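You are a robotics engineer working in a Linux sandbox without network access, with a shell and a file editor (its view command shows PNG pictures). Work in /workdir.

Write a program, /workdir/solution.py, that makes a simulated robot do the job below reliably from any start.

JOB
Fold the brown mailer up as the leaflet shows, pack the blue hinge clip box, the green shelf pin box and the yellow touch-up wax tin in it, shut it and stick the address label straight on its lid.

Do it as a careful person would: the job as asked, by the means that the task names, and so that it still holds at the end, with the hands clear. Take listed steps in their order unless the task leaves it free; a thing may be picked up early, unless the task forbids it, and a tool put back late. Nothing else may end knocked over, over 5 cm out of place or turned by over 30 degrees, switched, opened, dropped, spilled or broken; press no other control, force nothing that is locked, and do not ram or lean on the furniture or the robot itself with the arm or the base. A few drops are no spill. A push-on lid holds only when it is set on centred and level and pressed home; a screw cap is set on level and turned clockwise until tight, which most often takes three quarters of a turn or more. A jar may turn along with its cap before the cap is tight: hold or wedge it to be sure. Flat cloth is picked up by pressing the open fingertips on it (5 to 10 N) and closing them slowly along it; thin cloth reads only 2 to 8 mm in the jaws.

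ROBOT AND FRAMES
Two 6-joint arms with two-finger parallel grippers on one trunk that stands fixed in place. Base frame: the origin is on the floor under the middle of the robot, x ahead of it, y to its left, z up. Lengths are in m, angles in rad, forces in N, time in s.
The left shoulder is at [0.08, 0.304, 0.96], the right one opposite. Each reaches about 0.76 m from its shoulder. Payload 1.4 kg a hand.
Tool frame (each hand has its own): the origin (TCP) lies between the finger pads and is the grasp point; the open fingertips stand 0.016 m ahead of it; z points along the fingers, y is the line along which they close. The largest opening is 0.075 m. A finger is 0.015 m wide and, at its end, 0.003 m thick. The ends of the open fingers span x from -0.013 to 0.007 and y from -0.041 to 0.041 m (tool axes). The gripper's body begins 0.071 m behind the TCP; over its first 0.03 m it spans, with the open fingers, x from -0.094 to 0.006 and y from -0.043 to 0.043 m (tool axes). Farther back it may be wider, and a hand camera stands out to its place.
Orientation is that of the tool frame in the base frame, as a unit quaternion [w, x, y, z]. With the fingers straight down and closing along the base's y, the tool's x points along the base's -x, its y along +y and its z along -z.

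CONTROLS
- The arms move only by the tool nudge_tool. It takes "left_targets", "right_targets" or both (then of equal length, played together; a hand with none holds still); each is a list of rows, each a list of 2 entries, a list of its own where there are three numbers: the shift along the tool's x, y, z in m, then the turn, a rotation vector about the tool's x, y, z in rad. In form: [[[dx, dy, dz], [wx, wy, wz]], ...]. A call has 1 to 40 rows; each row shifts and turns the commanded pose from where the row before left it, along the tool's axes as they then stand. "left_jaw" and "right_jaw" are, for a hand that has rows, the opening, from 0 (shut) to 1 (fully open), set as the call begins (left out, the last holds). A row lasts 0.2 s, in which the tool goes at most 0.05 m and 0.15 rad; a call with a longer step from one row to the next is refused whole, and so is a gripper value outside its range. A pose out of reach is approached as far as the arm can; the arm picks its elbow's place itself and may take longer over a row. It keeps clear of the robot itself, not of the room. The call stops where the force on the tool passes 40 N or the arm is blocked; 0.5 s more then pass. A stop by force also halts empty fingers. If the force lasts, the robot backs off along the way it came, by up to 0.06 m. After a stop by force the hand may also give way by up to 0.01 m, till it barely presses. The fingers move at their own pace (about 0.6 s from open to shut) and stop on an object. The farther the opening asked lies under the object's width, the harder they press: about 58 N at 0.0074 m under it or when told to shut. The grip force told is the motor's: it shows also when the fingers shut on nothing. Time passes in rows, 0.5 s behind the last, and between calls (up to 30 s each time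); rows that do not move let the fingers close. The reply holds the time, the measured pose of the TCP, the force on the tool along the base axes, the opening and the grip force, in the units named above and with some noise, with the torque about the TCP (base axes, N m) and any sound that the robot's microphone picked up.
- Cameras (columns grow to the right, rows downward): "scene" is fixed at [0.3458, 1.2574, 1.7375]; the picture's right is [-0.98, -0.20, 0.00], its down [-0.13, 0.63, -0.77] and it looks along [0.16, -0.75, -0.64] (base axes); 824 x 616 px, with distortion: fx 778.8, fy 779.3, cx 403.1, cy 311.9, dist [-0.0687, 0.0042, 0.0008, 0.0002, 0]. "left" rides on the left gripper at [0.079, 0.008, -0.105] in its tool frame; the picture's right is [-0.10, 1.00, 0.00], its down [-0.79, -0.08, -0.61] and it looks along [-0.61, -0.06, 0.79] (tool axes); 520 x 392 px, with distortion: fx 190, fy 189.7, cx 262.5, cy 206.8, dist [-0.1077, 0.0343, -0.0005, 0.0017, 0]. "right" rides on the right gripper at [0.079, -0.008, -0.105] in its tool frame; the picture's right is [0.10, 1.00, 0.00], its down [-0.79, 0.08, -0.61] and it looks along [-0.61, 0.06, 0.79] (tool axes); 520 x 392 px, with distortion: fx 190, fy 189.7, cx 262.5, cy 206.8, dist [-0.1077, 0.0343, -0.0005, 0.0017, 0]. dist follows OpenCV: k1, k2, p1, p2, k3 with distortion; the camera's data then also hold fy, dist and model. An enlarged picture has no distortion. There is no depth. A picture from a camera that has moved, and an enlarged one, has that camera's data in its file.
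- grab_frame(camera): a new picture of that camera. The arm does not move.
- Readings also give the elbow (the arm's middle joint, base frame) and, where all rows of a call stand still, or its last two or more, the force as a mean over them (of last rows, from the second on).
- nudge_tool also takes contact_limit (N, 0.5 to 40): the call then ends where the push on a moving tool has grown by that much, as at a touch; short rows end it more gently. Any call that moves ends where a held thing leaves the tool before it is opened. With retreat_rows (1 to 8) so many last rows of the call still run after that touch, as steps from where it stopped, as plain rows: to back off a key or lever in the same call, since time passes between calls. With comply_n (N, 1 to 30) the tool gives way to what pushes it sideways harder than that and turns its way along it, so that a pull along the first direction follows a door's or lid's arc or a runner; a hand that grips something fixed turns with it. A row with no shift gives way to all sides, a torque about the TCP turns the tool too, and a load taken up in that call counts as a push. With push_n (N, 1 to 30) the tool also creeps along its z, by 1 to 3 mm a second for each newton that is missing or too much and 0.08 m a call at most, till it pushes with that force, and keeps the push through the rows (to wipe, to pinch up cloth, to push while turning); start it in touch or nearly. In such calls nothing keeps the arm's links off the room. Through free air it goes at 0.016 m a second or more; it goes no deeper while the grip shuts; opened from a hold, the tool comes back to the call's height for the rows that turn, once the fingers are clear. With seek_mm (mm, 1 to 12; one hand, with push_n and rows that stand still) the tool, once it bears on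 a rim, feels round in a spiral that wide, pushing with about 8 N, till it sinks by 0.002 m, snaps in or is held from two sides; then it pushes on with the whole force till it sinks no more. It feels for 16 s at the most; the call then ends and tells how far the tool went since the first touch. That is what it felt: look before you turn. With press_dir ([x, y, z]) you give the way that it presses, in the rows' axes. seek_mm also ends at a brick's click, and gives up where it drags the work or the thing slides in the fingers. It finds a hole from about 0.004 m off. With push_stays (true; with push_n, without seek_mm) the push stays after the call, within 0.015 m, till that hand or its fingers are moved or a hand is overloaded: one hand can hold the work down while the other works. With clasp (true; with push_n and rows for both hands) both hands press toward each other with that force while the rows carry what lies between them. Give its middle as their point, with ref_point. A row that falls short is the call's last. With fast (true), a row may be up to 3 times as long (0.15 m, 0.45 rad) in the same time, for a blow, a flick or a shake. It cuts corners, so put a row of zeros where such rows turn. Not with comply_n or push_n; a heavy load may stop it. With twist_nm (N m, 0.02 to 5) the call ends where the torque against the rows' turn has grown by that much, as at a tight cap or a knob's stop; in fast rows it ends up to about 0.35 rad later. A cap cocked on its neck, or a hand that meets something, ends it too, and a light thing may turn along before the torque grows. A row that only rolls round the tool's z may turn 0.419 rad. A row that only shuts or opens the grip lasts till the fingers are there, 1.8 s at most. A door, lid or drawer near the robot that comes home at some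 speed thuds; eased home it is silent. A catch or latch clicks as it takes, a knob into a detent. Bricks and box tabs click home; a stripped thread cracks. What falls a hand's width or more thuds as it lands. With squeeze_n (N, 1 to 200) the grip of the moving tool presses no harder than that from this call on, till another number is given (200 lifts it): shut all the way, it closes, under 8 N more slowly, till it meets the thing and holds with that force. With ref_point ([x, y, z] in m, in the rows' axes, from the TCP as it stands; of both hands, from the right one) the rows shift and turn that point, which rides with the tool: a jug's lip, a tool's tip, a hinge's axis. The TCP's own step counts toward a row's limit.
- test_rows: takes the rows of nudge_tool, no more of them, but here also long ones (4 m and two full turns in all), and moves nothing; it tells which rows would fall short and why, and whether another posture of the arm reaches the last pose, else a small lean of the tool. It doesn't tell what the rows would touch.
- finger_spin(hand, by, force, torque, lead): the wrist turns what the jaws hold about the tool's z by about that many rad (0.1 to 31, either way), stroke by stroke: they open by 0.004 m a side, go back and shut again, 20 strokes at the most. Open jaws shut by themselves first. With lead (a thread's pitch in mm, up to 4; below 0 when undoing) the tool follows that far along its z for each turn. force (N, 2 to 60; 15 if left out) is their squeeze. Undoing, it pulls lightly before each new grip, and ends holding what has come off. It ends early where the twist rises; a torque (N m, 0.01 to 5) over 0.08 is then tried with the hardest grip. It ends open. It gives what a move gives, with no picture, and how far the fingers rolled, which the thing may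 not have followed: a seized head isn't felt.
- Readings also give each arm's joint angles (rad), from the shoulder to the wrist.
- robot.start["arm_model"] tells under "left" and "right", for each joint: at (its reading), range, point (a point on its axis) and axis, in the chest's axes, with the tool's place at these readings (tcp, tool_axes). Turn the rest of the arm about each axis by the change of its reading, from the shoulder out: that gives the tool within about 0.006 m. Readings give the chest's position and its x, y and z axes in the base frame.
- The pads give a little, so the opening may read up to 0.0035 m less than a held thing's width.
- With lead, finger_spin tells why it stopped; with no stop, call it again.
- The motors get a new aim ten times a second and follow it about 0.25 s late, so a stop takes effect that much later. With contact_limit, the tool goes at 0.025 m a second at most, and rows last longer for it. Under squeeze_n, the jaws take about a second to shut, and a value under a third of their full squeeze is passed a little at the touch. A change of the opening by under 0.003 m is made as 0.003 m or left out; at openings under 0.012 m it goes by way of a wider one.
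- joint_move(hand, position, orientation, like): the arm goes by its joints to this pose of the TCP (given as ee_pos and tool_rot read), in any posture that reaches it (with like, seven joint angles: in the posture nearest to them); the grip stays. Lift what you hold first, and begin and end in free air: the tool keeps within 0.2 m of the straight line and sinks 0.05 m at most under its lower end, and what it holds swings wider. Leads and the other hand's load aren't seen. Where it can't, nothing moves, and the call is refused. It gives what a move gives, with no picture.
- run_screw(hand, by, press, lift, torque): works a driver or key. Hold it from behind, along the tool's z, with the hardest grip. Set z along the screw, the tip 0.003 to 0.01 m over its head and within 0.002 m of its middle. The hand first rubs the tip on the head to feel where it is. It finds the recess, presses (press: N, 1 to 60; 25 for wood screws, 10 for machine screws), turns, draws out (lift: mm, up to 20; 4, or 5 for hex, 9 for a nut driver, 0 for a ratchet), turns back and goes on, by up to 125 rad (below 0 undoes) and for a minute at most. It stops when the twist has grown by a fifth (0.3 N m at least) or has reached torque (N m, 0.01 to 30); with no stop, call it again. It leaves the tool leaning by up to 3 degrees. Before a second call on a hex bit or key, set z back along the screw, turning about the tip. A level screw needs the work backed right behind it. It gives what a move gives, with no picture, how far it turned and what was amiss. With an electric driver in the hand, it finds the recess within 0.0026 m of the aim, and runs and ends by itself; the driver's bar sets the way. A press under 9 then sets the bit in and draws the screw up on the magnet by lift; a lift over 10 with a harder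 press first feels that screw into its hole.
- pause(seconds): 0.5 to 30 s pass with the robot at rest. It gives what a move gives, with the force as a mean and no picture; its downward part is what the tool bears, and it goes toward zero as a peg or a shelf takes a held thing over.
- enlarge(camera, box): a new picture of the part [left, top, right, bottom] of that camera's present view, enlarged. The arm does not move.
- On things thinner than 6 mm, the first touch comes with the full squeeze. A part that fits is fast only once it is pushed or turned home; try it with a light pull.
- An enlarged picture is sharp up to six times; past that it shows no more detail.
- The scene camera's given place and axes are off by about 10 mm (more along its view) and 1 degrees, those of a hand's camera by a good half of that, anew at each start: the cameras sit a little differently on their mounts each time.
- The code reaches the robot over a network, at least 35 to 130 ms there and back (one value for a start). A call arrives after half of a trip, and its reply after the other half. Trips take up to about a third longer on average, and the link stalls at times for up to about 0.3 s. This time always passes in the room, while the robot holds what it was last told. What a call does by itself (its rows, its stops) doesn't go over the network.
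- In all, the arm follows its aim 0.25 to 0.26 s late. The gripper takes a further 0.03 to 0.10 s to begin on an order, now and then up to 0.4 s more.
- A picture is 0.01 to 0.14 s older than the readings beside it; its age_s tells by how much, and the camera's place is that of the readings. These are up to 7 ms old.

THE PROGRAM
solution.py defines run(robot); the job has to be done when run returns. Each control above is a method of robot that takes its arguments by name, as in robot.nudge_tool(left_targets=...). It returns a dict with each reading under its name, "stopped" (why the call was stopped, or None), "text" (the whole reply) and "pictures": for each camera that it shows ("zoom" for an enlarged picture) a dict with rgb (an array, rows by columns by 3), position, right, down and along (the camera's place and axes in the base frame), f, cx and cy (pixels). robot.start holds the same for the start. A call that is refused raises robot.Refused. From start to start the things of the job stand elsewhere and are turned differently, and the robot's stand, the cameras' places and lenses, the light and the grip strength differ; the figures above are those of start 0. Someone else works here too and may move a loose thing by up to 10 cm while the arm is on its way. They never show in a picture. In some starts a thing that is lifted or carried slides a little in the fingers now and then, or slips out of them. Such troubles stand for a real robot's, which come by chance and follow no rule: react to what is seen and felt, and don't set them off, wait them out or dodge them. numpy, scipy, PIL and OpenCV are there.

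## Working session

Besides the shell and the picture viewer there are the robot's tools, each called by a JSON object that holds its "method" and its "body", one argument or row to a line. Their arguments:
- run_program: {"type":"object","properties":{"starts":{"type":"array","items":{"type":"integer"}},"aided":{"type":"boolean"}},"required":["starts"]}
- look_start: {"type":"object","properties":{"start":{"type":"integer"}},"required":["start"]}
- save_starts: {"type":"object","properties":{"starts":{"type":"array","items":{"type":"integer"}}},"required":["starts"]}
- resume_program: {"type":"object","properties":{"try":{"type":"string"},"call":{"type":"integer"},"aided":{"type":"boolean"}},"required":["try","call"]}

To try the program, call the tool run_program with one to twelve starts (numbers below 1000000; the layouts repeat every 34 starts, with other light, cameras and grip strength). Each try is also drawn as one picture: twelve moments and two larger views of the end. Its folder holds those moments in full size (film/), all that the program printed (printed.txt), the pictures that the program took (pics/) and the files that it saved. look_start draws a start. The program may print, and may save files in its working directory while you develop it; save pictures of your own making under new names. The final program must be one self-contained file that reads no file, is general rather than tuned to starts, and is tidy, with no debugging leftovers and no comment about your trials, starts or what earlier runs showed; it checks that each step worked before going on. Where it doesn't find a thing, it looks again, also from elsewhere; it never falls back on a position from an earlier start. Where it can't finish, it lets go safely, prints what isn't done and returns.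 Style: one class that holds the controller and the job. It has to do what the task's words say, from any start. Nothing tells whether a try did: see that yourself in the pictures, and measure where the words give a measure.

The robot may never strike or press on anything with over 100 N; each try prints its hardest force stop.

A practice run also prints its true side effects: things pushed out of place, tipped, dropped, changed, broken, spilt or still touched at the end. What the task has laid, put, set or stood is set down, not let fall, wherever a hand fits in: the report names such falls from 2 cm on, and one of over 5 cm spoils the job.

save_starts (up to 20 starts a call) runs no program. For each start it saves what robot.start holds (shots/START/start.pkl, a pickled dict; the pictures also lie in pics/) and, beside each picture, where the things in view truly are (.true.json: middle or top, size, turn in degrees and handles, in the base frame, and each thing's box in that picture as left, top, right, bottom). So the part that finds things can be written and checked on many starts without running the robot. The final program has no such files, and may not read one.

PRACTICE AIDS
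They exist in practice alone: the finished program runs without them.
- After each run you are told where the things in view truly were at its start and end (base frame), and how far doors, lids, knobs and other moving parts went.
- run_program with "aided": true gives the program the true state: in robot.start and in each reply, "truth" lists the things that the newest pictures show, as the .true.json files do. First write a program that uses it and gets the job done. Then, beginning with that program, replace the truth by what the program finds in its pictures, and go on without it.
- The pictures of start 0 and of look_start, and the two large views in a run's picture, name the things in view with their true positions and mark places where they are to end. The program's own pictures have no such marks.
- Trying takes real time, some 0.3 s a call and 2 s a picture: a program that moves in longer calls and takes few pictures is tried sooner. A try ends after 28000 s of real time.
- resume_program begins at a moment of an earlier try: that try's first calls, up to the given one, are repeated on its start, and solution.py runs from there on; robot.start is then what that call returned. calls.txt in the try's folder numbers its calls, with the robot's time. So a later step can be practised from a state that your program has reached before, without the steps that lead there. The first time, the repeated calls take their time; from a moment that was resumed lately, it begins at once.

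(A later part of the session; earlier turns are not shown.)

```bash
cd /workdir && cat src/e_fold.py
```

```text
    # ------------------------------------------------------------ sliding the mailer

    def upright(self, hand, p, force=(0, 0, 0)):
        return self.within_reach(hand, tip_at(p, axes(-UP, [-1, 0, 0]))), np.array(force, float)

    def drag(self, points, goal, press=9):
        """Presses a fingertip of each hand on the given point of the card and moves both till the box is at the goal."""
        def at(hand, box, z, force=(0, 0, 0)):
            return self.upright(hand, apply(box, [*points[hand], z]), force)
        self.go({h: [at(h, self.box, 0.1), at(h, self.box, 0.015)] for h in HANDS}, jaws={h: 0 for h in HANDS})
        turn, shift = wrap(heading_of(goal) - heading_of(self.box)), goal[:3, 3] - self.box[:3, 3]
        stages = [pose(turn_z(turn * u) @ self.box[:3, :3], self.box[:3, 3] + shift * u) for u in np.linspace(0, 1, 6)]
        paths = {}
        for h in HANDS:
            pulls = [0.52 * press * unit(apply(b, [*points[h], 0]) - apply(a, [*points[h], 0]) + 1e-9)
                     for a, b in zip(stages, stages[1:])]
            paths[h] = [at(h, self.box, CARD, -UP * press), at(h, self.box, CARD, pulls[0] - UP * press)]
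            paths[h] += [at(h, box, CARD, pull - UP * press) for box, pull in zip(stages[1:], pulls)]
        self.go(paths, speed=0.07, still=1)
        self.settle(HANDS, 7, 2, 0.006, (1, 1, 0))
        self.box = goal
        for h in HANDS: self.log('dragged', h)
        self.go({h: [at(h, goal, CARD), at(h, goal, 0.02), at(h, goal, 0.13)] for h in HANDS}, still=1)

    # ------------------------------------------------------------ folding

    def spot(self, hand, out, y, z, toward=0, tilt=0, roll=0, force=(0, 0, 0)):
        """A fingertip's pose and force in the box frame, X counted toward the hand's own side.

        The fingers lean by tilt, inward at toward 0 and to the back at 90. Roll swings the camera outward.
        """
        flip = np.array([SIDE[hand], 1, 1])
        camera = turn_z(roll) @ [0, -1, 0] if np.isscalar(roll) else np.array(roll)
        R = axes(lean(180 - toward, tilt) * flip, camera * flip)
        return self.within_reach(hand, self.box @ tip_at(flip * [out, y, z], R)), self.box[:3, :3] @ (flip * force)

    def tip(self, hand):
        return apply(inverse(self.box) @ self.true_pose(hand), TIP) * [SIDE[hand], 1, 1]

    def lookout(self, hand):
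        return self.spot(hand, 0.13, -0.03, 0.16, 20, 22, 30)

    def shifted(self, hand, place, out=0.0, y=0.0, z=0.0):
        M = place[0] if isinstance(place, tuple) else place
        return pose(p=self.box[:3, :3] @ [SIDE[hand] * out, y, z]) @ M

    def backed(self, hand, by):
        return self.arms[hand].aim @ pose(p=[0, 0, -by])

    def pressing(self, hand, out, y, toward, tilt, roll, force=(0, 0, -16)):
        """The way down to the card and the press that holds it on the bench."""
        z = CARD + 0.004 * cos_sin(tilt)[1]
        return [self.spot(hand, out, y, z + 0.012, toward, tilt, roll), self.spot(hand, out, y, z, toward, tilt, roll),
                self.spot(hand, out, y, z, toward, tilt, roll, force)]

    def unpress(self, hand):
        """Takes a pressing hand off the card; the jaws part a little, since the card may cling to their tips."""
        self.go({hand: [self.arms[hand].aim, self.backed(hand, 0.008)]}, speed=0.05)
        self.go({hand: [self.backed(hand, 0.003)]}, jaws={hand: 0.15}, still=1)

    def lift_rim(self, hand, crease, outward, width, angle, push, attitude, dwell=0, fade=0.6):
        """Presses the outer finger's pad against the rim of a flap that lies flat, and carries it up by friction."""
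        crease, outward, half = np.array(crease), np.array(outward), self.arms[hand].jaw * OPENING / 2

        def at(r, z, inward=0.0, up=0.0):
            M, force = self.spot(hand, *(crease + r * outward), z, *attitude, force=(*(-inward * outward), up))
            return M @ pose(p=[0, half * np.sign(M[2, 1]), 0]), force

        def pad():
            M = inverse(self.box) @ self.true_pose(hand)
            p = apply(M, TIP - [0, half * np.sign(M[2, 1]), 0])
            return (p[:2] * [SIDE[hand], 1] - crease) @ outward, p[2]
        self.go({hand: [at(width + 0.009, 0.012)]}, speed=0.1)
        self.go({hand: [at(width + 0.007, 0, 0, -2.5)]}, speed=0.05)
        z = np.clip(pad()[1], -0.003, 0.001)
        self.go({hand: [at(width, z, 3, -2.5), at(width, z, push + 1, -2)]}, speed=0.03)
        self.log(f'rim {np.multiply(pad(), 1e3).round(1)}', hand)
        radius = np.clip(pad()[0], width - 0.006, width + 0.006)
        self.go({hand: [at(radius * c, z + radius * s, push * (1 - fade * s), c - (1 - fade / 1.2) * push * s)
                        for c, s in map(cos_sin, np.linspace(0, angle, 7)[1:])]}, speed=0.05, still=dwell)
        self.log(f'lifted {np.multiply(pad(), 1e3).round(1)}', hand)
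        c, s = cos_sin(angle)
        self.go({hand: [at(radius * c + 0.002, z + radius * s), at(width + 0.006, z + radius * s + 0.005)]}, speed=0.1)
        self.log('left', hand)

    def hold_down(self, hand, out, y, attitude):
        path = self.pressing(hand, out, y, *attitude)
        if self.arms[hand].force.any():
            if gap(self.arms[hand].aim, path[-1][0])[0] < 0.012 and gap(self.arms[hand].aim, path[-1][0])[1] < 0.15:
                return
            self.leave(hand)
        self.go({hand: [self.shifted(hand, path[0], z=0.06)]}, jaws={hand: 0})
        self.go({hand: path}, speed=0.1)

    def fold_wall(self, wall):
        """Stands the front or the back wall up: by its left ear at first, then by pushing it far over."""
        ear = f'left {wall.split()[0]} ear'
        for _ in range(9):
            angle = self.angles[wall]
            if angle > 73:
                return
            if angle < 25 and self.angles[ear] < 11:
                self.lift_ear(wall)
            else:
                self.hold_down('right', *WALL_HOLDS[wall])
                if angle < 40 or self.angles[ear] > 6:
                    self.raise_wall(wall, ear)
                else:
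                    (self.push_back_wall if wall == 'back wall' else self.push_front_wall)()
            self.go({'left': [self.lookout('left')]}, still=1)
            self.anchor('left')
            self.track({wall: (0, 110), ear: (-10, 50)}, cameras=['left'])
        raise Unfinished(f'the {wall} does not stand')

    def lift_ear(self, wall):
        """Gives the wall's left ear a first bend, so that a finger can get under it."""
        hand, way = 'left', 1 if wall == 'back wall' else -1
        self.hold_down('right', -0.005, 0.02 * way, (-15, 25, 50) if way > 0 else (20, 25, 70))
        self.go({hand: [self.spot(hand, 0.16, 0.08 * way, 0.05, 0, 13, 0)]}, jaws={hand: 0.5})
        self.lift_rim(hand, (EAR_X, 0.08 * way), (1, 0), 0.0523, 48, 5, (0, 13, 0), 3)
        self.go({hand: [self.spot(hand, 0.17, 0.08 * way, 0.07, 0, 13, 0)]})

    def ear_grip(self, hand, wall, angle, ear, slant):
        """The pose in which the jaws pinch the wall's ear at these fold angles, slanting toward the wall's crease."""
        flip, way = np.array([SIDE[hand], 1, 1]), -1 if wall == 'front wall' else 1
        (c, s), (ce, se), (cs, ss) = cos_sin(angle), cos_sin(ear), cos_sin(slant)
        radial = np.array([0, way * c, s])
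        outward = np.array([ce, -way * s * se, c * se])
        R = axes(-(cs * outward + ss * radial) * flip, way * (ss * outward - cs * radial) * flip)
        p = np.array([EAR_X, way * WALL_Y, CARD / 2]) + 0.031 * radial + 0.035 * outward
        return self.box @ tip_at(p * flip, R, np.array([-0.002, 0, 0.006]))

    def follow(self, hand, poses, **options):
        """Goes through the poses, taking the path up again where loose card has slipped in the jaws."""
        if not self.go({hand: poses}, **options):
            self.go({hand: poses[-1:]}, **options)

    def raise_wall(self, wall, ear):
        """Takes the ear between the jaws, turns the wall up by it and bends the ear back into the wall's plane."""
        hand, angle, (*stages, rest) = 'left', self.angles[wall], WALL_STAGES[wall]
        if angle > 25:
            stages = [(angle, self.angles[ear] + 5, rest[2])] + [s for s in stages if s[0] > 80]
        grip = self.ear_grip(hand, wall, *stages[0])
        before = grip @ pose(p=[0, 0, -0.04]) if angle > 25 else self.shifted(hand, grip, 0.048)
        self.go({hand: [self.shifted(hand, before, 0.012, 0, 0.04)]}, jaws={hand: 0.3})
        self.go({hand: [before]}, speed=0.1)
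        self.go({hand: [grip]}, speed=0.06)
        self.go({}, jaws={hand: 0}, still=6, squeeze_n=20)
        for a, b in zip(stages, stages[1:]):
            self.follow(hand, [self.ear_grip(hand, wall, *u) for u in np.linspace(a, b, 5)[1:]])
        self.wait(9)
        self.log('dwelt', hand)
        self.follow(hand, [self.ear_grip(hand, wall, *u) for u in np.linspace(stages[-1], rest, 4)[1:]])
        self.go({}, jaws={hand: 0.35}, still=2, squeeze_n=200)
        self.go({hand: [self.backed(hand, 0.04), self.shifted(hand, self.backed(hand, 0.04), z=0.04),
                        self.spot(hand, 0.18, -0.03, 0.14, 10, 25, 10)]})
        self.angles.update({wall: 52, ear: 0})

    def overbend(self, hand, at, start, angle, stiffness, dwell=8):
        """Pushes a flap from its start far beyond where it is to rest, and keeps it there till the crease has set."""
        for a0, a1 in zip(*(lambda a: (a, a[1:]))(np.linspace(start, angle, 4))):
            self.go({hand: [at(a, push=stiffness * min(a - start, 70)) for a in np.linspace(a0, a1, 5)[1:]]}, speed=0.06)
            self.log(f'push {a1:.0f}', hand)
        self.settle([hand], 110 * stiffness)
        self.log('settled', hand)
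        self.wait(dwell)
        self.log('dwelt', hand)
        self.go({hand: [at(a, push=stiffness * p) for a, p in ((angle - 20, 35), (angle - 45, 7))]}, speed=0.08)

    def push_back_wall(self, angle=148):
        hand, start = 'left', self.angles['back wall']

        def at(a, off=0.0, out=None, push=0.0):
            (c, s), u = cos_sin(a), np.clip((a - 70) / 70, 0, 1)
            y, z = WALL_Y + 0.046 * c + (off + 0.007) * s, CARD / 2 + 0.046 * s - (off + 0.007) * c
            return self.spot(hand, out or 0.082 - 0.012 * u, y, z, -8, 63 - 23 * u, 0, (0, -push * s, push * c))
        first = at(start, 0.012, 0.17)
        self.go({hand: [self.shifted(hand, first, z=z) for z in (0.06, 0)]}, jaws={hand: 0})
        self.go({hand: [at(start, 0.012)]}, speed=0.07)
        self.overbend(hand, at, start, angle, 0.075)
        last = at(88, 0.015, 0.17)
        self.go({hand: [at(88, 0.015), last, self.shifted(hand, last, z=0.07)]})
        self.angles['back wall'] = 85

    def push_front_wall(self, angle=148):
        hand, start = 'left', self.angles['front wall']

        def at(a, off=0.0, push=0.0):
            c, s = cos_sin(a)
            y = WALL_Y + max(0.046 * c + 0.007 * s, 0.0585 * c + 0.003) if a < 90 else WALL_Y + 0.046 * c + 0.007 * s
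            return self.spot(hand, 0.05, -y - off, max(CARD / 2 + 0.046 * s - 0.007 * c, 0.004),
                             *scheduled(FRONT_PUSH, a), (0, push * max(s, c), push * c))
        first = at(start, 0.012)
        self.go({hand: [self.shifted(hand, first, z=0.05)]}, jaws={hand: 0})
        self.go({hand: [first]}, speed=0.1)
        self.log('behind', hand)
        self.overbend(hand, at, start, angle, 0.07)
        last = at(88, 0.015)
        self.go({hand: [last, self.shifted(hand, last, 0.03, 0, 0.06)]})
        self.angles['front wall'] = 85

    def squeeze_ear(self, hand, end, rows):
        """Slides the parted jaws in astride the wall, sweeping the ear along, and squeezes the ear flat to the wall."""
        name, way, opening = f'{hand} {end} ear', 1 if end == 'back' else -1, 0.038

        def at(out, y=WALL_Y + 0.004 - opening / 2, z=0.026, push=0.0):
            return self.spot(hand, out, way * y, z, 0, *((44, -87) if way > 0 else (38, -82)), (-push, 0, 0))
        first = WALL_Y + 0.02 + opening / 2 if self.angles[name] < 40 else WALL_Y + 0.004 - opening / 2
        self.go({hand: [at(0.155, first, 0.12), at(0.155, first, 0.035)]}, jaws={hand: opening / OPENING})
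        self.go({hand: [at(0.137, first), at(0.133, 0.055), at(0.12, push=1), at(0.1, push=2), at(0.08, push=2.5)]},
                speed=0.06, still=1)
        self.settle([hand], 6, close=0.003)
        self.log('deep', hand)
        self.go({hand: [at(0.08, WALL_Y - 0.004, push=1.5)]}, speed=0.02, jaws={hand: 0}, still=rows, squeeze_n=15)
        self.log(f'shut {self.reading[hand + "_gripper_width"]}', hand)
        self.go({hand: [at(0.09), at(0.13), at(0.15, z=0.06), at(0.15, z=0.12)]}, speed=0.1, jaws={hand: opening / OPENING},
                squeeze_n=200)
        self.angles[name] = 86

    def fold_ears(self, hand):
        for end in ('back', 'front'):
            name, rows = f'{hand} {end} ear', 6
            for _ in range(4):
                if self.angles[name] > 77:
                    break
                self.hold_down(OTHER[hand], 0.045, 0, (10, 23, 88))
                self.squeeze_ear(hand, end, rows)
                self.go({hand: [self.lookout(hand)]}, still=1)
                self.track({name: (-10, 120), f'{end} wall': (50, 100)}, cameras=[hand])
                rows += 10
            else:
                raise Unfinished(f'the {name} does not stay in')
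        self.leave(OTHER[hand])

    def astride(self, hand, out, z, tilt, slant, force=(0, 0, 0), y=-0.008, half=0.0):
        """A pose whose jaws close across the side wall. The point given lies half outside of their middle."""
        (c, s), (cs, ss) = cos_sin(tilt), cos_sin(slant)
        toward, total = np.degrees(np.arctan2(ss, s * cs)), np.degrees(np.arccos(c * cs))
        return self.spot(hand, out - half * c, y, z + half * s, toward, total, 0, force)

    def lift_side(self, hand):
        self.go({hand: [self.spot(hand, 0.215, 0, 0.1, 0, 13, 0)]}, jaws={hand: 0.5})
        self.lift_rim(hand, ((TOP_X + INNER_X) / 2, 0), (1, 0), 0.06, 62, 7.5, (0, 13, 0), 6, 0.2)
        self.go({hand: [self.spot(hand, 0.225, 0, 0.1, 0, 13, 0)]})

    def raise_side(self, hand):
        """Takes the inner wall between the jaws and draws the side up by it, so that the outer wall's crease sets."""
        def at(outer, inner, off=0.0, up=0.0, push=0.0):
            (c, s), (ci, si) = cos_sin(outer), cos_sin(inner)
            return self.astride(hand, OUTER_X + 0.0626 * c + 0.035 * ci + off, CARD / 2 + 0.0626 * s + 0.035 * si + up,
                                90 - inner, 15, (-push * s, 0, 0), -0.02)
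        self.go({hand: [at(0, 42, 0.055, 0.07)]}, jaws={hand: 0.4})
        self.go({hand: [at(0, 42, 0.052, -0.008), at(0, 42, 0.02, -0.008), at(4, 42, -0.005, -0.003)]}, speed=0.07)
        self.log('around', hand)
        self.go({hand: [at(6, 44)]}, jaws={hand: 0}, still=6, squeeze_n=20)
        self.log(f'shut {self.reading[hand + "_gripper_width"]}', hand)
        self.follow(hand, [at(*u, push=2.2) for u in np.linspace((6, 44), (88, 92), 7)[1:]], speed=0.1)
        self.wait(8)
        self.log('dwelt', hand)
        self.follow(hand, [at(*u) for u in np.linspace((88, 92), (56, 66), 4)[1:]], speed=0.1)
        self.go({}, jaws={hand: 0.35}, still=2, squeeze_n=200)
        self.go({hand: [self.backed(hand, 0.05), self.shifted(hand, self.backed(hand, 0.05), z=0.03)]})

    def roll_side(self, hand):
        """One finger backs the outer wall while the other rolls the inner wall over and rubs its tabs into their slots."""
        opening, face, foot = 0.048, OUTER_X + CARD / 2, 0.09

        def at(out, z, tilt, slant, force=(0, 0, 0), half=opening / 2):
            return self.astride(hand, out, z, tilt, slant, force, half=half)
        self.go({hand: [at(0.235, 0.15, 45, 10), at(0.235, 0.03, 45, 10)]}, jaws={hand: opening / OPENING})
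        self.go({hand: [at(0.19, 0.03, 45, 12, (-1, 0, 0)), at(0.135, 0.042, 45, 20, (-2, 0, 0))]}, speed=0.07)
        self.log('over', hand)
        self.follow(hand, [at(face, 0.04, 45, 25, (-3, 0, -1))], speed=0.05, still=1)
        self.follow(hand, [at(face, z, tilt, 28, (-2.5, 0, -2)) for z, tilt in ((0.038, 30), (0.036, 15), (0.036, 0))],
                    speed=0.04, still=1)
        self.log('rolled', hand)
        self.follow(hand, [at(face, 0.03, 0, 28, (0, 0, -2), 0.005)], speed=0.02, jaws={hand: 0}, still=7, squeeze_n=30)
        self.go({hand: [at(face, 0.03, 0, 28, (6, 0, -2), 0.005)]})
        self.follow(hand, [at(foot, 0.03, 0, 28, (7.5, 0, -2), -0.009)], speed=0.02, jaws={hand: 0.24}, still=1, squeeze_n=200)
        self.follow(hand, [at(foot, 0.014, 0, 28, (7.5, 0, -6), -0.009)], speed=0.02, still=1)
        self.log('rubbed', hand)
        self.follow(hand, [at(face, 0.012, 0, 28, half=0.005)], jaws={hand: 0.4}, still=2)
        self.go({hand: [self.backed(hand, 0.085)]}, speed=0.12)

    def seat_tabs(self, hand):
        """Presses on the rolled wall's top, harder and harder, till both of its tabs have clicked home."""
        def at(z, push=0):
            return self.spot(hand, 0.094, 0, z, 0, 5, 85, (0, 0, -push))
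        self.go({hand: [at(0.12), at(0.08)]}, jaws={hand: 0.5}, still=1)
        self.settle([hand], 3, 1)
        clicks = self.clicks
        for push in (3, 12, 19, 25, 31):
            self.go({hand: [at(0.063, push)]}, speed=0.03, still=2)
            self.log(f'seat {push}', hand)
            if self.clicks - clicks >= 2 and push > 15:
                break
        self.go({hand: [at(0.063), at(0.09)]})
        return self.clicks - clicks >= 2

    def fold_side(self, hand):
        outer, top, inner = (f'{hand} {part}' for part in ('outer wall', 'wall top', 'inner wall'))
        for _ in range(9):
            if self.angles[outer] > 78:
                self.leave(OTHER[hand])
                if self.seat_tabs(hand):
                    self.angles.update({outer: 90, top: 85, inner: 95, 'front wall': 88, 'back wall': 88,
                                        f'{hand} front ear': 90, f'{hand} back ear': 90})
                    return self.go({hand: [self.lookout(hand)]})
                guesses = [(90, 72, 108), (50, 42, 63)]
            else:
                self.hold_down(OTHER[hand], 0.015, -0.01, (60, 29, 0))
                if self.angles[outer] > 30:
                    self.roll_side(hand)
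                    guesses = [(90, 72, 108), (50, 42, 63), (45, 3, 9)]
                elif self.angles[outer] + self.angles[top] + self.angles[inner] > 7:
                    self.raise_side(hand)
                    guesses = [(47, 3, 9), (20, 3, 9), (0, 3, 7)]
                else:
                    self.lift_side(hand)
                    guesses = [(0, 3, 7)]
            self.go({hand: [self.lookout(hand)]}, still=1)
            self.anchor(hand)
            self.recognise([dict(zip((outer, top, inner), guess)) for guess in guesses], {outer: 10, top: 3, inner: 10}, [hand])
        raise Unfinished(f'the {hand} side wall is not locked')

    def slide(self, goal):
        """Takes the front wall between the jaws and slides the box to the goal."""
        hand = 'left' if goal[1, 3] + self.box[1, 3] > 0 else 'right'

        def at(z):
            return self.spot(hand, 0.045, -WALL_Y - 0.003, z, 0, 12, 90)
        self.go({hand: [at(0.12), at(0.08)]}, jaws={hand: 0.45})
        self.go({hand: [at(0.036)]}, speed=0.1)
        self.go({}, jaws={hand: 0}, still=6, squeeze_n=20)
        start, path = self.box, []
        for u in np.linspace(0, 1, 5)[1:]:
            self.box = between(start, goal, u)
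            path.append(at(0.036))
        self.follow(hand, path, speed=0.1, still=1)
        self.log('slid', hand)
        self.go({}, jaws={hand: 0.45}, still=2, squeeze_n=200)
        self.go({hand: [at(0.1), self.lookout(hand)], OTHER[hand]: [self.lookout(OTHER[hand])] * 2}, still=1)
        self.track()

    def leave(self, hand):
        self.unpress(hand)
        self.go({hand: [self.backed(hand, 0.07), self.lookout(hand)]}, still=1)
```

```bash
cd /workdir && cat src/c_vision.py src/z_dev.py mk; ls; ls runs | tail -10
```

```text
# ---------------------------------------------------------------- pictures

def make_view(picture):
    """A picture with its camera, its log brightness, how brown it is and where it shows the dark hands."""
    rgb = picture['rgb']
    told = pose(nearest_rotation(np.column_stack([picture[k] for k in ('right', 'down', 'along')])),
                picture['position'])
    log = np.log(cv2.GaussianBlur(rgb.astype(np.float32), (0, 0), 0.7) + 4)
    bright = log.mean(2)
    brown = cv2.GaussianBlur(log[..., 0] - 0.5 * log[..., 1] - 0.5 * log[..., 2], (0, 0), 0.7)
    level, block = np.percentile(bright, 75), np.ones((7, 7), np.uint8)
    dark = ((bright < level - 0.85) & (brown < np.percentile(brown, 75) - 0.08)) | (bright < level - 1.3)
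    dark = cv2.dilate(cv2.morphologyEx(np.uint8(dark), cv2.MORPH_OPEN, block), block)
    return SimpleNamespace(
        rgb=rgb, told=told, prior=told, pose=told, size=np.array(rgb.shape[1::-1]),
        focal=np.array([picture['f'], picture.get('fy', picture['f'])]), centre=np.array([picture['cx'], picture['cy']]),
        dist=np.array(picture.get('dist', np.zeros(5)), float), layers=np.dstack([bright, brown, np.float32(dark)]))


def project(view, points):
    d = (np.asarray(points, float) - view.pose[:3, 3]) @ view.pose[:3, :3]
    depth = np.maximum(d[..., 2], 1e-3)
    x, y = d[..., 0] / depth, d[..., 1] / depth
    k1, k2, p1, p2, _ = view.dist
    r2 = np.minimum(x * x + y * y, 6)
    g = 1 + k1 * r2 + k2 * r2 * r2
    return np.stack([x * g + 2 * p1 * x * y + p2 * (r2 + 2 * x * x),
                     y * g + p1 * (r2 + 2 * y * y) + 2 * p2 * x * y], -1) * view.focal + view.centre


def in_picture(view, uv, margin=4):
    return ((uv > margin) & (uv < view.size - 1 - margin)).all(-1)


def sample(image, uv, fill=1):
    flat = np.clip(uv, -1e4, 1e4).astype(np.float32).reshape(uv.shape[0], -1, 2)
    out = cv2.remap(image, flat[..., 0], flat[..., 1], cv2.INTER_LINEAR, borderValue=(fill,) * 4)
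    return out.reshape(uv.shape[:-1] + image.shape[2:])


def level_grid(x_range, y_range, z, cell):
    """Points of a level plane, rows along x and columns along y."""
    x, y = np.meshgrid(np.arange(*x_range, cell), np.arange(*y_range, cell), indexing='ij')
    return np.dstack([x, y, np.full_like(x, z)])


def blank_candidates(view, count=10, cell=0.005):
    """Poses at which the flat blank's outline lies best on the steps from bench colour to card colour."""
    grid = level_grid((-0.05, 0.95), (-0.55, 0.65), BENCH, cell)
    layers = sample(view.layers, project(view, grid))
    seen = np.float32(layers[..., 2] < 0.05)
    weight = cv2.GaussianBlur(seen, (0, 0), 1.2)
    brown = cv2.GaussianBlur(layers[..., 1] * seen, (0, 0), 1.2) / (weight + 1e-3)
    slope = np.dstack(np.gradient(brown)) * (weight > 0.6)[..., None]
    slope = cv2.GaussianBlur(slope / np.hypot(np.linalg.norm(slope, axis=2), 0.008)[..., None], (0, 0), 1.2)
    cut = RIMS.kind == CUT
    middle, outward = (RIMS.a + RIMS.b)[cut] / 2, RIMS.outward[cut]
    spectra = [np.fft.rfft2(slope[..., i]) for i in range(2)]
    headings, scores = np.arange(-180, 180, 5), []
    for heading in headings:
        R = turn_z(heading)[:2, :2]
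        stamp = np.zeros(slope.shape)
        np.add.at(stamp, tuple((np.round(middle @ R.T / cell).astype(int) % slope.shape[:2]).T), -outward @ R.T)
        scores.append(np.fft.irfft2(sum(spectra[i] * np.conj(np.fft.rfft2(stamp[..., i])) for i in range(2)),
                                    slope.shape[:2]))
    scores = np.array(scores)
    scores[:, (np.abs(grid[..., 0] - 0.43) > 0.27) | (np.abs(grid[..., 1] - 0.06) > 0.36)] = -np.inf
    found = []
    for _ in range(count):
        k, i, j = np.unravel_index(scores.argmax(), scores.shape)
        found.append(on_bench(*grid[i, j, :2], headings[k]))
        scores[np.abs(wrap(headings - headings[k])) < 8, max(i - 3, 0):i + 4, max(j - 3, 0):j + 4] = -np.inf
    return found


def visible_rims(view, frames):
    """The rim pieces that the view shows: index, ends, kind and on which side alone card lies, if on one."""
    eye, M = view.pose[:3, 3], frames[RIMS.panel]
    to_eye = np.einsum('nji,nj->ni', M[:, :3, :3], eye - M[:, :3, 3])
    to_eye -= np.c_[(RIMS.a + RIMS.b) / 2, np.full(len(M), CARD / 2)]
    from_above, facing = to_eye[:, 2] > 0, (to_eye[:, :2] * RIMS.outward).sum(1) > 0
    bent = (M[:, :3, 2] * frames[RIMS.beyond][:, :3, 2]).sum(1) < np.cos(np.radians(12))
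    kind = np.where((RIMS.kind == CREASE) & bent, FOLD, RIMS.kind)
    steep = np.abs(to_eye[:, 2]) / np.linalg.norm(to_eye, axis=1)
    kind = np.where((kind == CUT) & ((to_eye[:, :2] * RIMS.outward).sum(1) > 2 * np.abs(to_eye[:, 2])), FLUTES, kind)
    height = np.where(kind == FLUTES, CARD / 2, np.where(from_above ^ (facing & (kind == CUT)), CARD, 0))
    a, b = (np.einsum('nij,nj->ni', M[:, :3, :3], np.c_[end, height]) + M[:, :3, 3] for end in (RIMS.a, RIMS.b))
    middle = (a + b) / 2
    k = np.nonzero(in_picture(view, project(view, a)) & in_picture(view, project(view, b))
                   & ((middle - eye) @ view.pose[:3, 2] > 0.03) & ((kind != CREASE) | (RIMS.beyond < RIMS.panel))
                   & ((steep > 0.06) | (kind == FLUTES)))[0]
    k = k[~behind_card(middle[k], eye, frames)]
    ray = middle[k] - eye
    aside = np.cross(b[k] - a[k], ray)
    aside *= (0.018 * np.linalg.norm(ray, axis=1) / np.linalg.norm(aside, axis=1))[:, None]
    card = behind_card(eye + 3 * np.r_[ray + aside, ray - aside], eye, frames).reshape(2, -1).astype(int)
    return k, a[k], b[k], kind[k], card[0] - card[1]


def edge_strength(view, a, b, kind, side, reach):
    """How much each line across a rim piece looks like that rim, pixel by pixel, and whether it is in the clear."""
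    ua, ub = project(view, a), project(view, b)
    length = np.linalg.norm(ub - ua, axis=1)
    normal = (ub - ua)[:, ::-1] * [1, -1] / np.maximum(length, 1e-6)[:, None]
    uv = (ua[:, None, None] + (ub - ua)[:, None, None] * np.linspace(0.1, 0.9, 5)[:, None, None]
          + normal[:, None, None] * np.arange(-reach - 3, reach + 4)[:, None])
    bright, brown, dark = np.moveaxis(sample(view.layers, uv).mean(1), 2, 0)
    step = np.abs(bright[:, 4:-2] - bright[:, 2:-4])
    colour = (brown[:, 4:-2] - brown[:, 2:-4]) * side[:, None]
    groove = (bright[:, 6:] + bright[:, :-6]) / 2 - (bright[:, 2:-4] + bright[:, 3:-3] + bright[:, 4:-2]) / 3

    def level(x):
        return np.maximum(x, 0) / (1 + np.maximum(x, 0))
    kind = kind[:, None]
    strength = np.select([kind == FLUTES, side[:, None] != 0, (kind == CREASE) | (kind == SLIT)],
                         [level(groove / 0.07), 0.6 * level(colour / 0.02) + 0.4 * level(step / 0.08), level(groove / 0.03)],
                         level(step / 0.06))
    return strength, dark[:, 3:-3] < 0.1, normal, np.clip(length / 6, 0.2, 1.5)


def fit_mailer(views, box, angles, free=None, box_slack=(0.01, 0.05), camera_slack=(0.002, 0.006),
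               widths=(12, 9, 6, 4, 3, 2, 1.5, 1.5)):
    """Moves the box, the free creases (name: slack in degrees) and the cameras till the rims lie on the edges seen."""
    free, angles = free or {}, dict(angles)
    first = 3 + len(free)
    slack = np.r_[box_slack[0], box_slack, np.radians(list(free.values())),
                  np.tile(np.repeat(camera_slack, 3), len(views))]
    moved = np.zeros(len(slack))
    result = SimpleNamespace(box=box, angles=angles, score=0, count=0, poses=[v.prior for v in views])
    for view in views:
        view.pose = view.prior
    for width in widths:
        local, reach, parts = panel_frames(angles), int(2.5 * width + 2), []
        frames = np.array([box @ local[n] for n in NAMES])
        for i, view in enumerate(views):
            k, a, b, kind, side = visible_rims(view, frames)
            if len(k) < 3:
                continue
            strength, clear, normal, weight = edge_strength(view, a, b, kind, side, reach)
            P = (a + b) / 2
            G = np.stack([((project(view, P + e) - project(view, P)) * normal).sum(1) for e in np.eye(3) * 1e-4], 1) * 1e4
            J = np.zeros((len(k), len(slack)))
            J[:, :2], J[:, 2] = G[:, :2], np.cross(P - box[:3, 3], G)[:, 2]
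            for c, name in enumerate(free):
                M, panel = box @ local[name], PANELS[name]
                lever = np.cross(P - apply(M, [*panel.point, CARD / 2]), G)
                J[:, 3 + c] = CARRIES[name][RIMS.panel[k]] * (lever @ M[:3, :3] @ [*panel.axis, 0])
            J[:, first + 6 * i:first + 6 * i + 6] = -np.c_[G, np.cross(P - view.pose[:3, 3], G)]
            parts.append((J, strength ** 2 * clear, weight, clear[:, reach], k))
        if not parts:
            return result
        J, strength, weight, clear, k = (np.concatenate(x) for x in zip(*parts))
        offsets, step = np.arange(-reach, reach + 1), np.zeros(len(slack))
        for _ in range(6):
            near = np.exp(-0.5 * ((offsets - (J @ step)[:, None]) / width) ** 2)
            mass = (strength * near).sum(1)
            target = (strength * near * offsets).sum(1) / (mass + 1e-9)
            w = weight * mass / (mass + 0.03 * near.sum(1) + 0.1) / (width ** 2 + 1) / 2
            information = J.T @ (w[:, None] * J) + np.diag(slack ** -2.0)
            step = np.linalg.solve(information, J.T @ (w * target) - moved / slack ** 2)
        moved += step
        box = pose(rexp(UP * step[2]) @ box[:3, :3], box[:3, 3] + [*step[:2], 0])
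        for c, name in enumerate(free):
            angles[name] = angles.get(name, 0) + np.degrees(step[3 + c])
        for view, c in zip(views, step[first:].reshape(-1, 6)):
            view.pose = pose(rexp(c[3:]) @ view.pose[:3, :3], view.pose[:3, 3] + c[:3])
    hit = np.sqrt((strength * (np.abs(offsets - (J @ step)[:, None]) < 1.6)).max(1))
    weight = weight * clear
    result.box, result.poses, result.covariance = box, [v.pose for v in views], np.linalg.inv(information)
    result.score, result.count = (hit * weight).sum() / (weight.sum() + 5), weight.sum()
    result.hit, result.weight, result.panel = hit, weight, RIMS.panel[k]
    return result


def evidence(fit):
    return (fit.score - 0.3) * fit.count


def scan_crease(views, box, angles, name, span, step=2.5):
    """The angles within the span at which the rims that this crease carries lie best on edges, best first."""
    tried = np.arange(span[0], span[1] + 1, step)
    support = np.zeros(len(tried))
    for i, angle in enumerate(tried):
        local = panel_frames({**angles, name: angle})
        frames = np.array([box @ local[n] for n in NAMES])
        for view in views:
            _, a, b, kind, side = visible_rims(view, frames)
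            if len(a):
                strength, clear, _, weight = edge_strength(view, a, b, kind, side, 2)
                support[i] += (((strength * clear).max(1) - 0.33) * weight * clear[:, 2]).sum()
    padded = np.r_[-np.inf, support, -np.inf]
    peaks = np.nonzero((support >= padded[:-2]) & (support >= padded[2:]))[0]
    return tried[peaks[np.argsort(-support[peaks])]]


def measure_mailer(views, box, angles, spans, slack=(0.008, 0.06)):
    """The box's pose and the angles of the creases named, each of which may lie anywhere in its span."""
    free = {name: 12 for name in spans}
    best = fit_mailer(views, box, angles, free, slack)
    for name, span in [*spans.items()] * min(len(spans), 2):
        for view, placed in zip(views, best.poses):
            view.pose = placed
        fits = [fit_mailer(views, best.box, {**best.angles, name: angle}, free, slack, widths=(2, 1.5, 1.5))
                for angle in scan_crease(views, best.box, best.angles, name, span)[:2]]
        best = max([best] + fits, key=evidence)
    return best


def locate_blank(view):
    """The flat blank anywhere in a view whose camera is known only roughly."""
    fits = [fit_mailer([view], box, {}, box_slack=(0.03, 0.15), camera_slack=(0.012, 0.05),
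                       widths=(9, 7, 5, 4, 3, 2, 1.5, 1.5)) for box in blank_candidates(view)]
    return max(fits, key=evidence)



import pickle,base64,zlib,time
np.set_printoptions(precision=4,suppress=True,linewidth=200)
def fm(v,n=0): return '['+' '.join(f'{x:.{n}f}' for x in v)+']'
SHORT=lambda k:''.join(w[0] for w in k.split()) if ' ' in k else k
REC=[]
class Dev(MailerJob):
    def __init__(s,robot,ck=None):
        s.n=0; s.truth={}; s.warned=None; s.clicks=0
        if ck is None: super().__init__(robot)
        else:
            s.__dict__.update(pickle.loads(zlib.decompress(base64.b64decode(ck)))); s.robot=robot; s.angles={**dict.fromkeys(NAMES[1:],0.0),**s.angles}
        s.take(robot.start)
    def take(s,r):
        for t in r.get('truth',[]): s.truth[t['name'].replace('brown mailer ','').replace('lid wing','wing')]=dict(t,n=s.n)
    def call(s,control,**a):
        try: r=super().call(control,**a)
        except s.robot.Refused as e:
            print('   REFUSED',s.n,control,str(e)[:200]); raise
        s.n+=1; s.take(r)
        REC.append(dict(n=s.n,control=control,**{h:dict(q=s.read_joints(h),qd=s.arms[h].q-s.arms[h].offset,lag=s.arms[h].lag.copy(),sent=s.arms[h].sent,F=s.arms[h].force,read=s.read_pose(h),f=s.reading[h+'_force']) for h in HANDS}))
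        if control in('nudge_tool','joint_move','pause'):
            ex=[l for l in r['text'].split('\n') if l and not l.startswith(('t:','left_','right_','stops so far','chest','left joints','right joints'))]
            if ex: print('   !!',s.n,' | '.join(ex)[:260])
        for c,p in (r.get('pictures') or {}).items():
            cam=a.get('camera',c); cv2.imwrite(f'p{s.n:03d}_{cam}.png',p['rgb'][:,:,::-1])
            v=s.view_of(cam,p)
            pickle.dump(dict({k:x for k,x in p.items() if k!='rgb'},cam=cam,prior=v.prior,q=getattr(v,'q',None),truth=s.truth,n=s.n,box=s.box,angles=s.angles),open(f'p{s.n:03d}_{cam}.pkl','wb'))
        return r
    def command_for(s,hand,aim,force):
        M=super().command_for(hand,aim,force); arm=s.arms[hand]; e=gap(forward(arm.model,arm.q)[0],aim)
        if (e[0]>0.002 or e[1]>0.02) and s.warned!=(s.n,hand): s.warned=(s.n,hand); print('   IK',s.n+1,hand,fm(e,3),fm(arm.q,2))
        return M
    def track(s,*a,**k):
        f=super().track(*a,**k); free=(a[0] if a else k.get('free')) or {}
        print(f"{s.n:3d} track {f.score:.2f} n{f.count:.0f}",' '.join(f'{SHORT(n)}:{f.angles.get(n,0):.0f}' for n in free),'|',s.state()); return f
    def recognise(s,g,free,*a,**k):
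        f=super().recognise(g,free,*a,**k); print(f"{s.n:3d} recog {f.score:.2f} n{f.count:.0f}",' '.join(f'{SHORT(n)}:{f.angles.get(n,0):.0f}' for n in free),'|',s.state()); return f
    def peek(s,h='left'): s.look(h); s.log('peek')
    def checkpoint(s,name):
        d={k:v for k,v in s.__dict__.items() if k not in('robot','survey','sightings','views')}; d['survey']=[]; d['sightings']=[]
        d['reading']={k:v for k,v in s.reading.items() if k not in('pictures','truth')}
        pickle.dump(d,open(f'ck_{name}.pkl','wb')); print(f'== {name} call {s.n} t={s.reading["t"]:.0f}')
    def tbox(s):
        m=s.truth['brown mailer']; return on_bench(*m['centre'][:2],m['yaw'])
    def now(s,n): return s.truth[n]['now']
    def changed(s,k,v):
        if abs(v-s.__dict__.setdefault('shown',{}).get(k,0))<1.5: return False
        s.shown[k]=v; return True
    def state(s):
        if 'brown mailer' not in s.truth: return ''
        m=s.truth['brown mailer']; D=inverse(s.box)@s.tbox()
        return ' '.join(f"{SHORT(k)}={t['now']:.0f}" for k,t in sorted(s.truth.items()) if 'now' in t and s.changed(k,t['now']))+f" dbox{fm([*D[:2,3]*1e3,heading_of(D)])}"+(f" tilt{m['tilt']}" if m['tilt'] else '')
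    def log(s,tag,h=None):
        o=''
        if h:
            arm=s.arms[h]; M=s.true_pose(h); tip=apply(inverse(s.box)@M,TIP); c=apply(inverse(s.box)@arm.aim,TIP)
            F=s.felt(h)
            o=f"{h[0]} tip{fm(tip*1e3)} err{fm((tip-c)*1e3)} F{fm(s.box[:3,:3].T@F)}"
        print(f"{s.n:3d} {tag} {o}",s.state())
    def shot(s,p=(0,0,0.04),half=0.16):
        c=s.scene_pic; d=apply(s.box,p)-c['position']; z=d@c['along']; u=c['cx']+c['f']*(d@c['right'])/z; v=c['cy']+c['f']*(d@c['down'])/z; k=half*c['f']/z
        u=np.clip(u,k*1.33,823-k*1.33); v=np.clip(v,k,615-k)
        return s.call('enlarge',camera='scene',box=[int(b) for b in (u-k*1.33,v-k,u+k*1.33,v+k)])
def make(robot):
    d=Dev(robot,CK)
    if CK is None: d.scene_pic={k:v for k,v in robot.start['pictures']['scene'].items() if k!='rgb'}
    return d
#!/usr/bin/env python3
# ./mk exp.py [RUNNUMBER CHECKPOINT]
import sys,glob,pickle,base64,zlib,py_compile
src=''.join(open(f).read() for f in sorted(glob.glob('/workdir/src/[a-x]_*.py')))+open('/workdir/src/z_dev.py').read()
ck=None
if len(sys.argv)>2:
    d=glob.glob(f'/workdir/runs/{int(sys.argv[2]):03d}_*')[0]; f=glob.glob(f'{d}/**/ck_{sys.argv[3]}.pkl',recursive=True)[0]; b=open(f,'rb').read()
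    ck=base64.b64encode(zlib.compress(b)).decode(); print('resume',d.split('/')[-1],'call',pickle.loads(b)['n'])
open('/workdir/solution.py','w').write(src+f'CK={ck!r}\n'+open(sys.argv[1]).read()); py_compile.compile('/workdir/solution.py',doraise=True)
__pycache__
clr.py
dry.py
dv.py
dv2.py
dv3.py
e1.py
e2.py
e3.py
geo.py
keep2.pkl
last
lay.py
lay2.py
lib.py
mk
mont.py
old
opt.py
pics
runs
shots
solution.py
src
start0
t1.py
t2.py
t3.py
t4.py
t5.py
t6.py
t7.py
t8.py
v
vis.py
053_start32
054_start32
055_start32
056_start32
057_start32
058_start32
059_start32
060_start32
061_start32
062_start32
```

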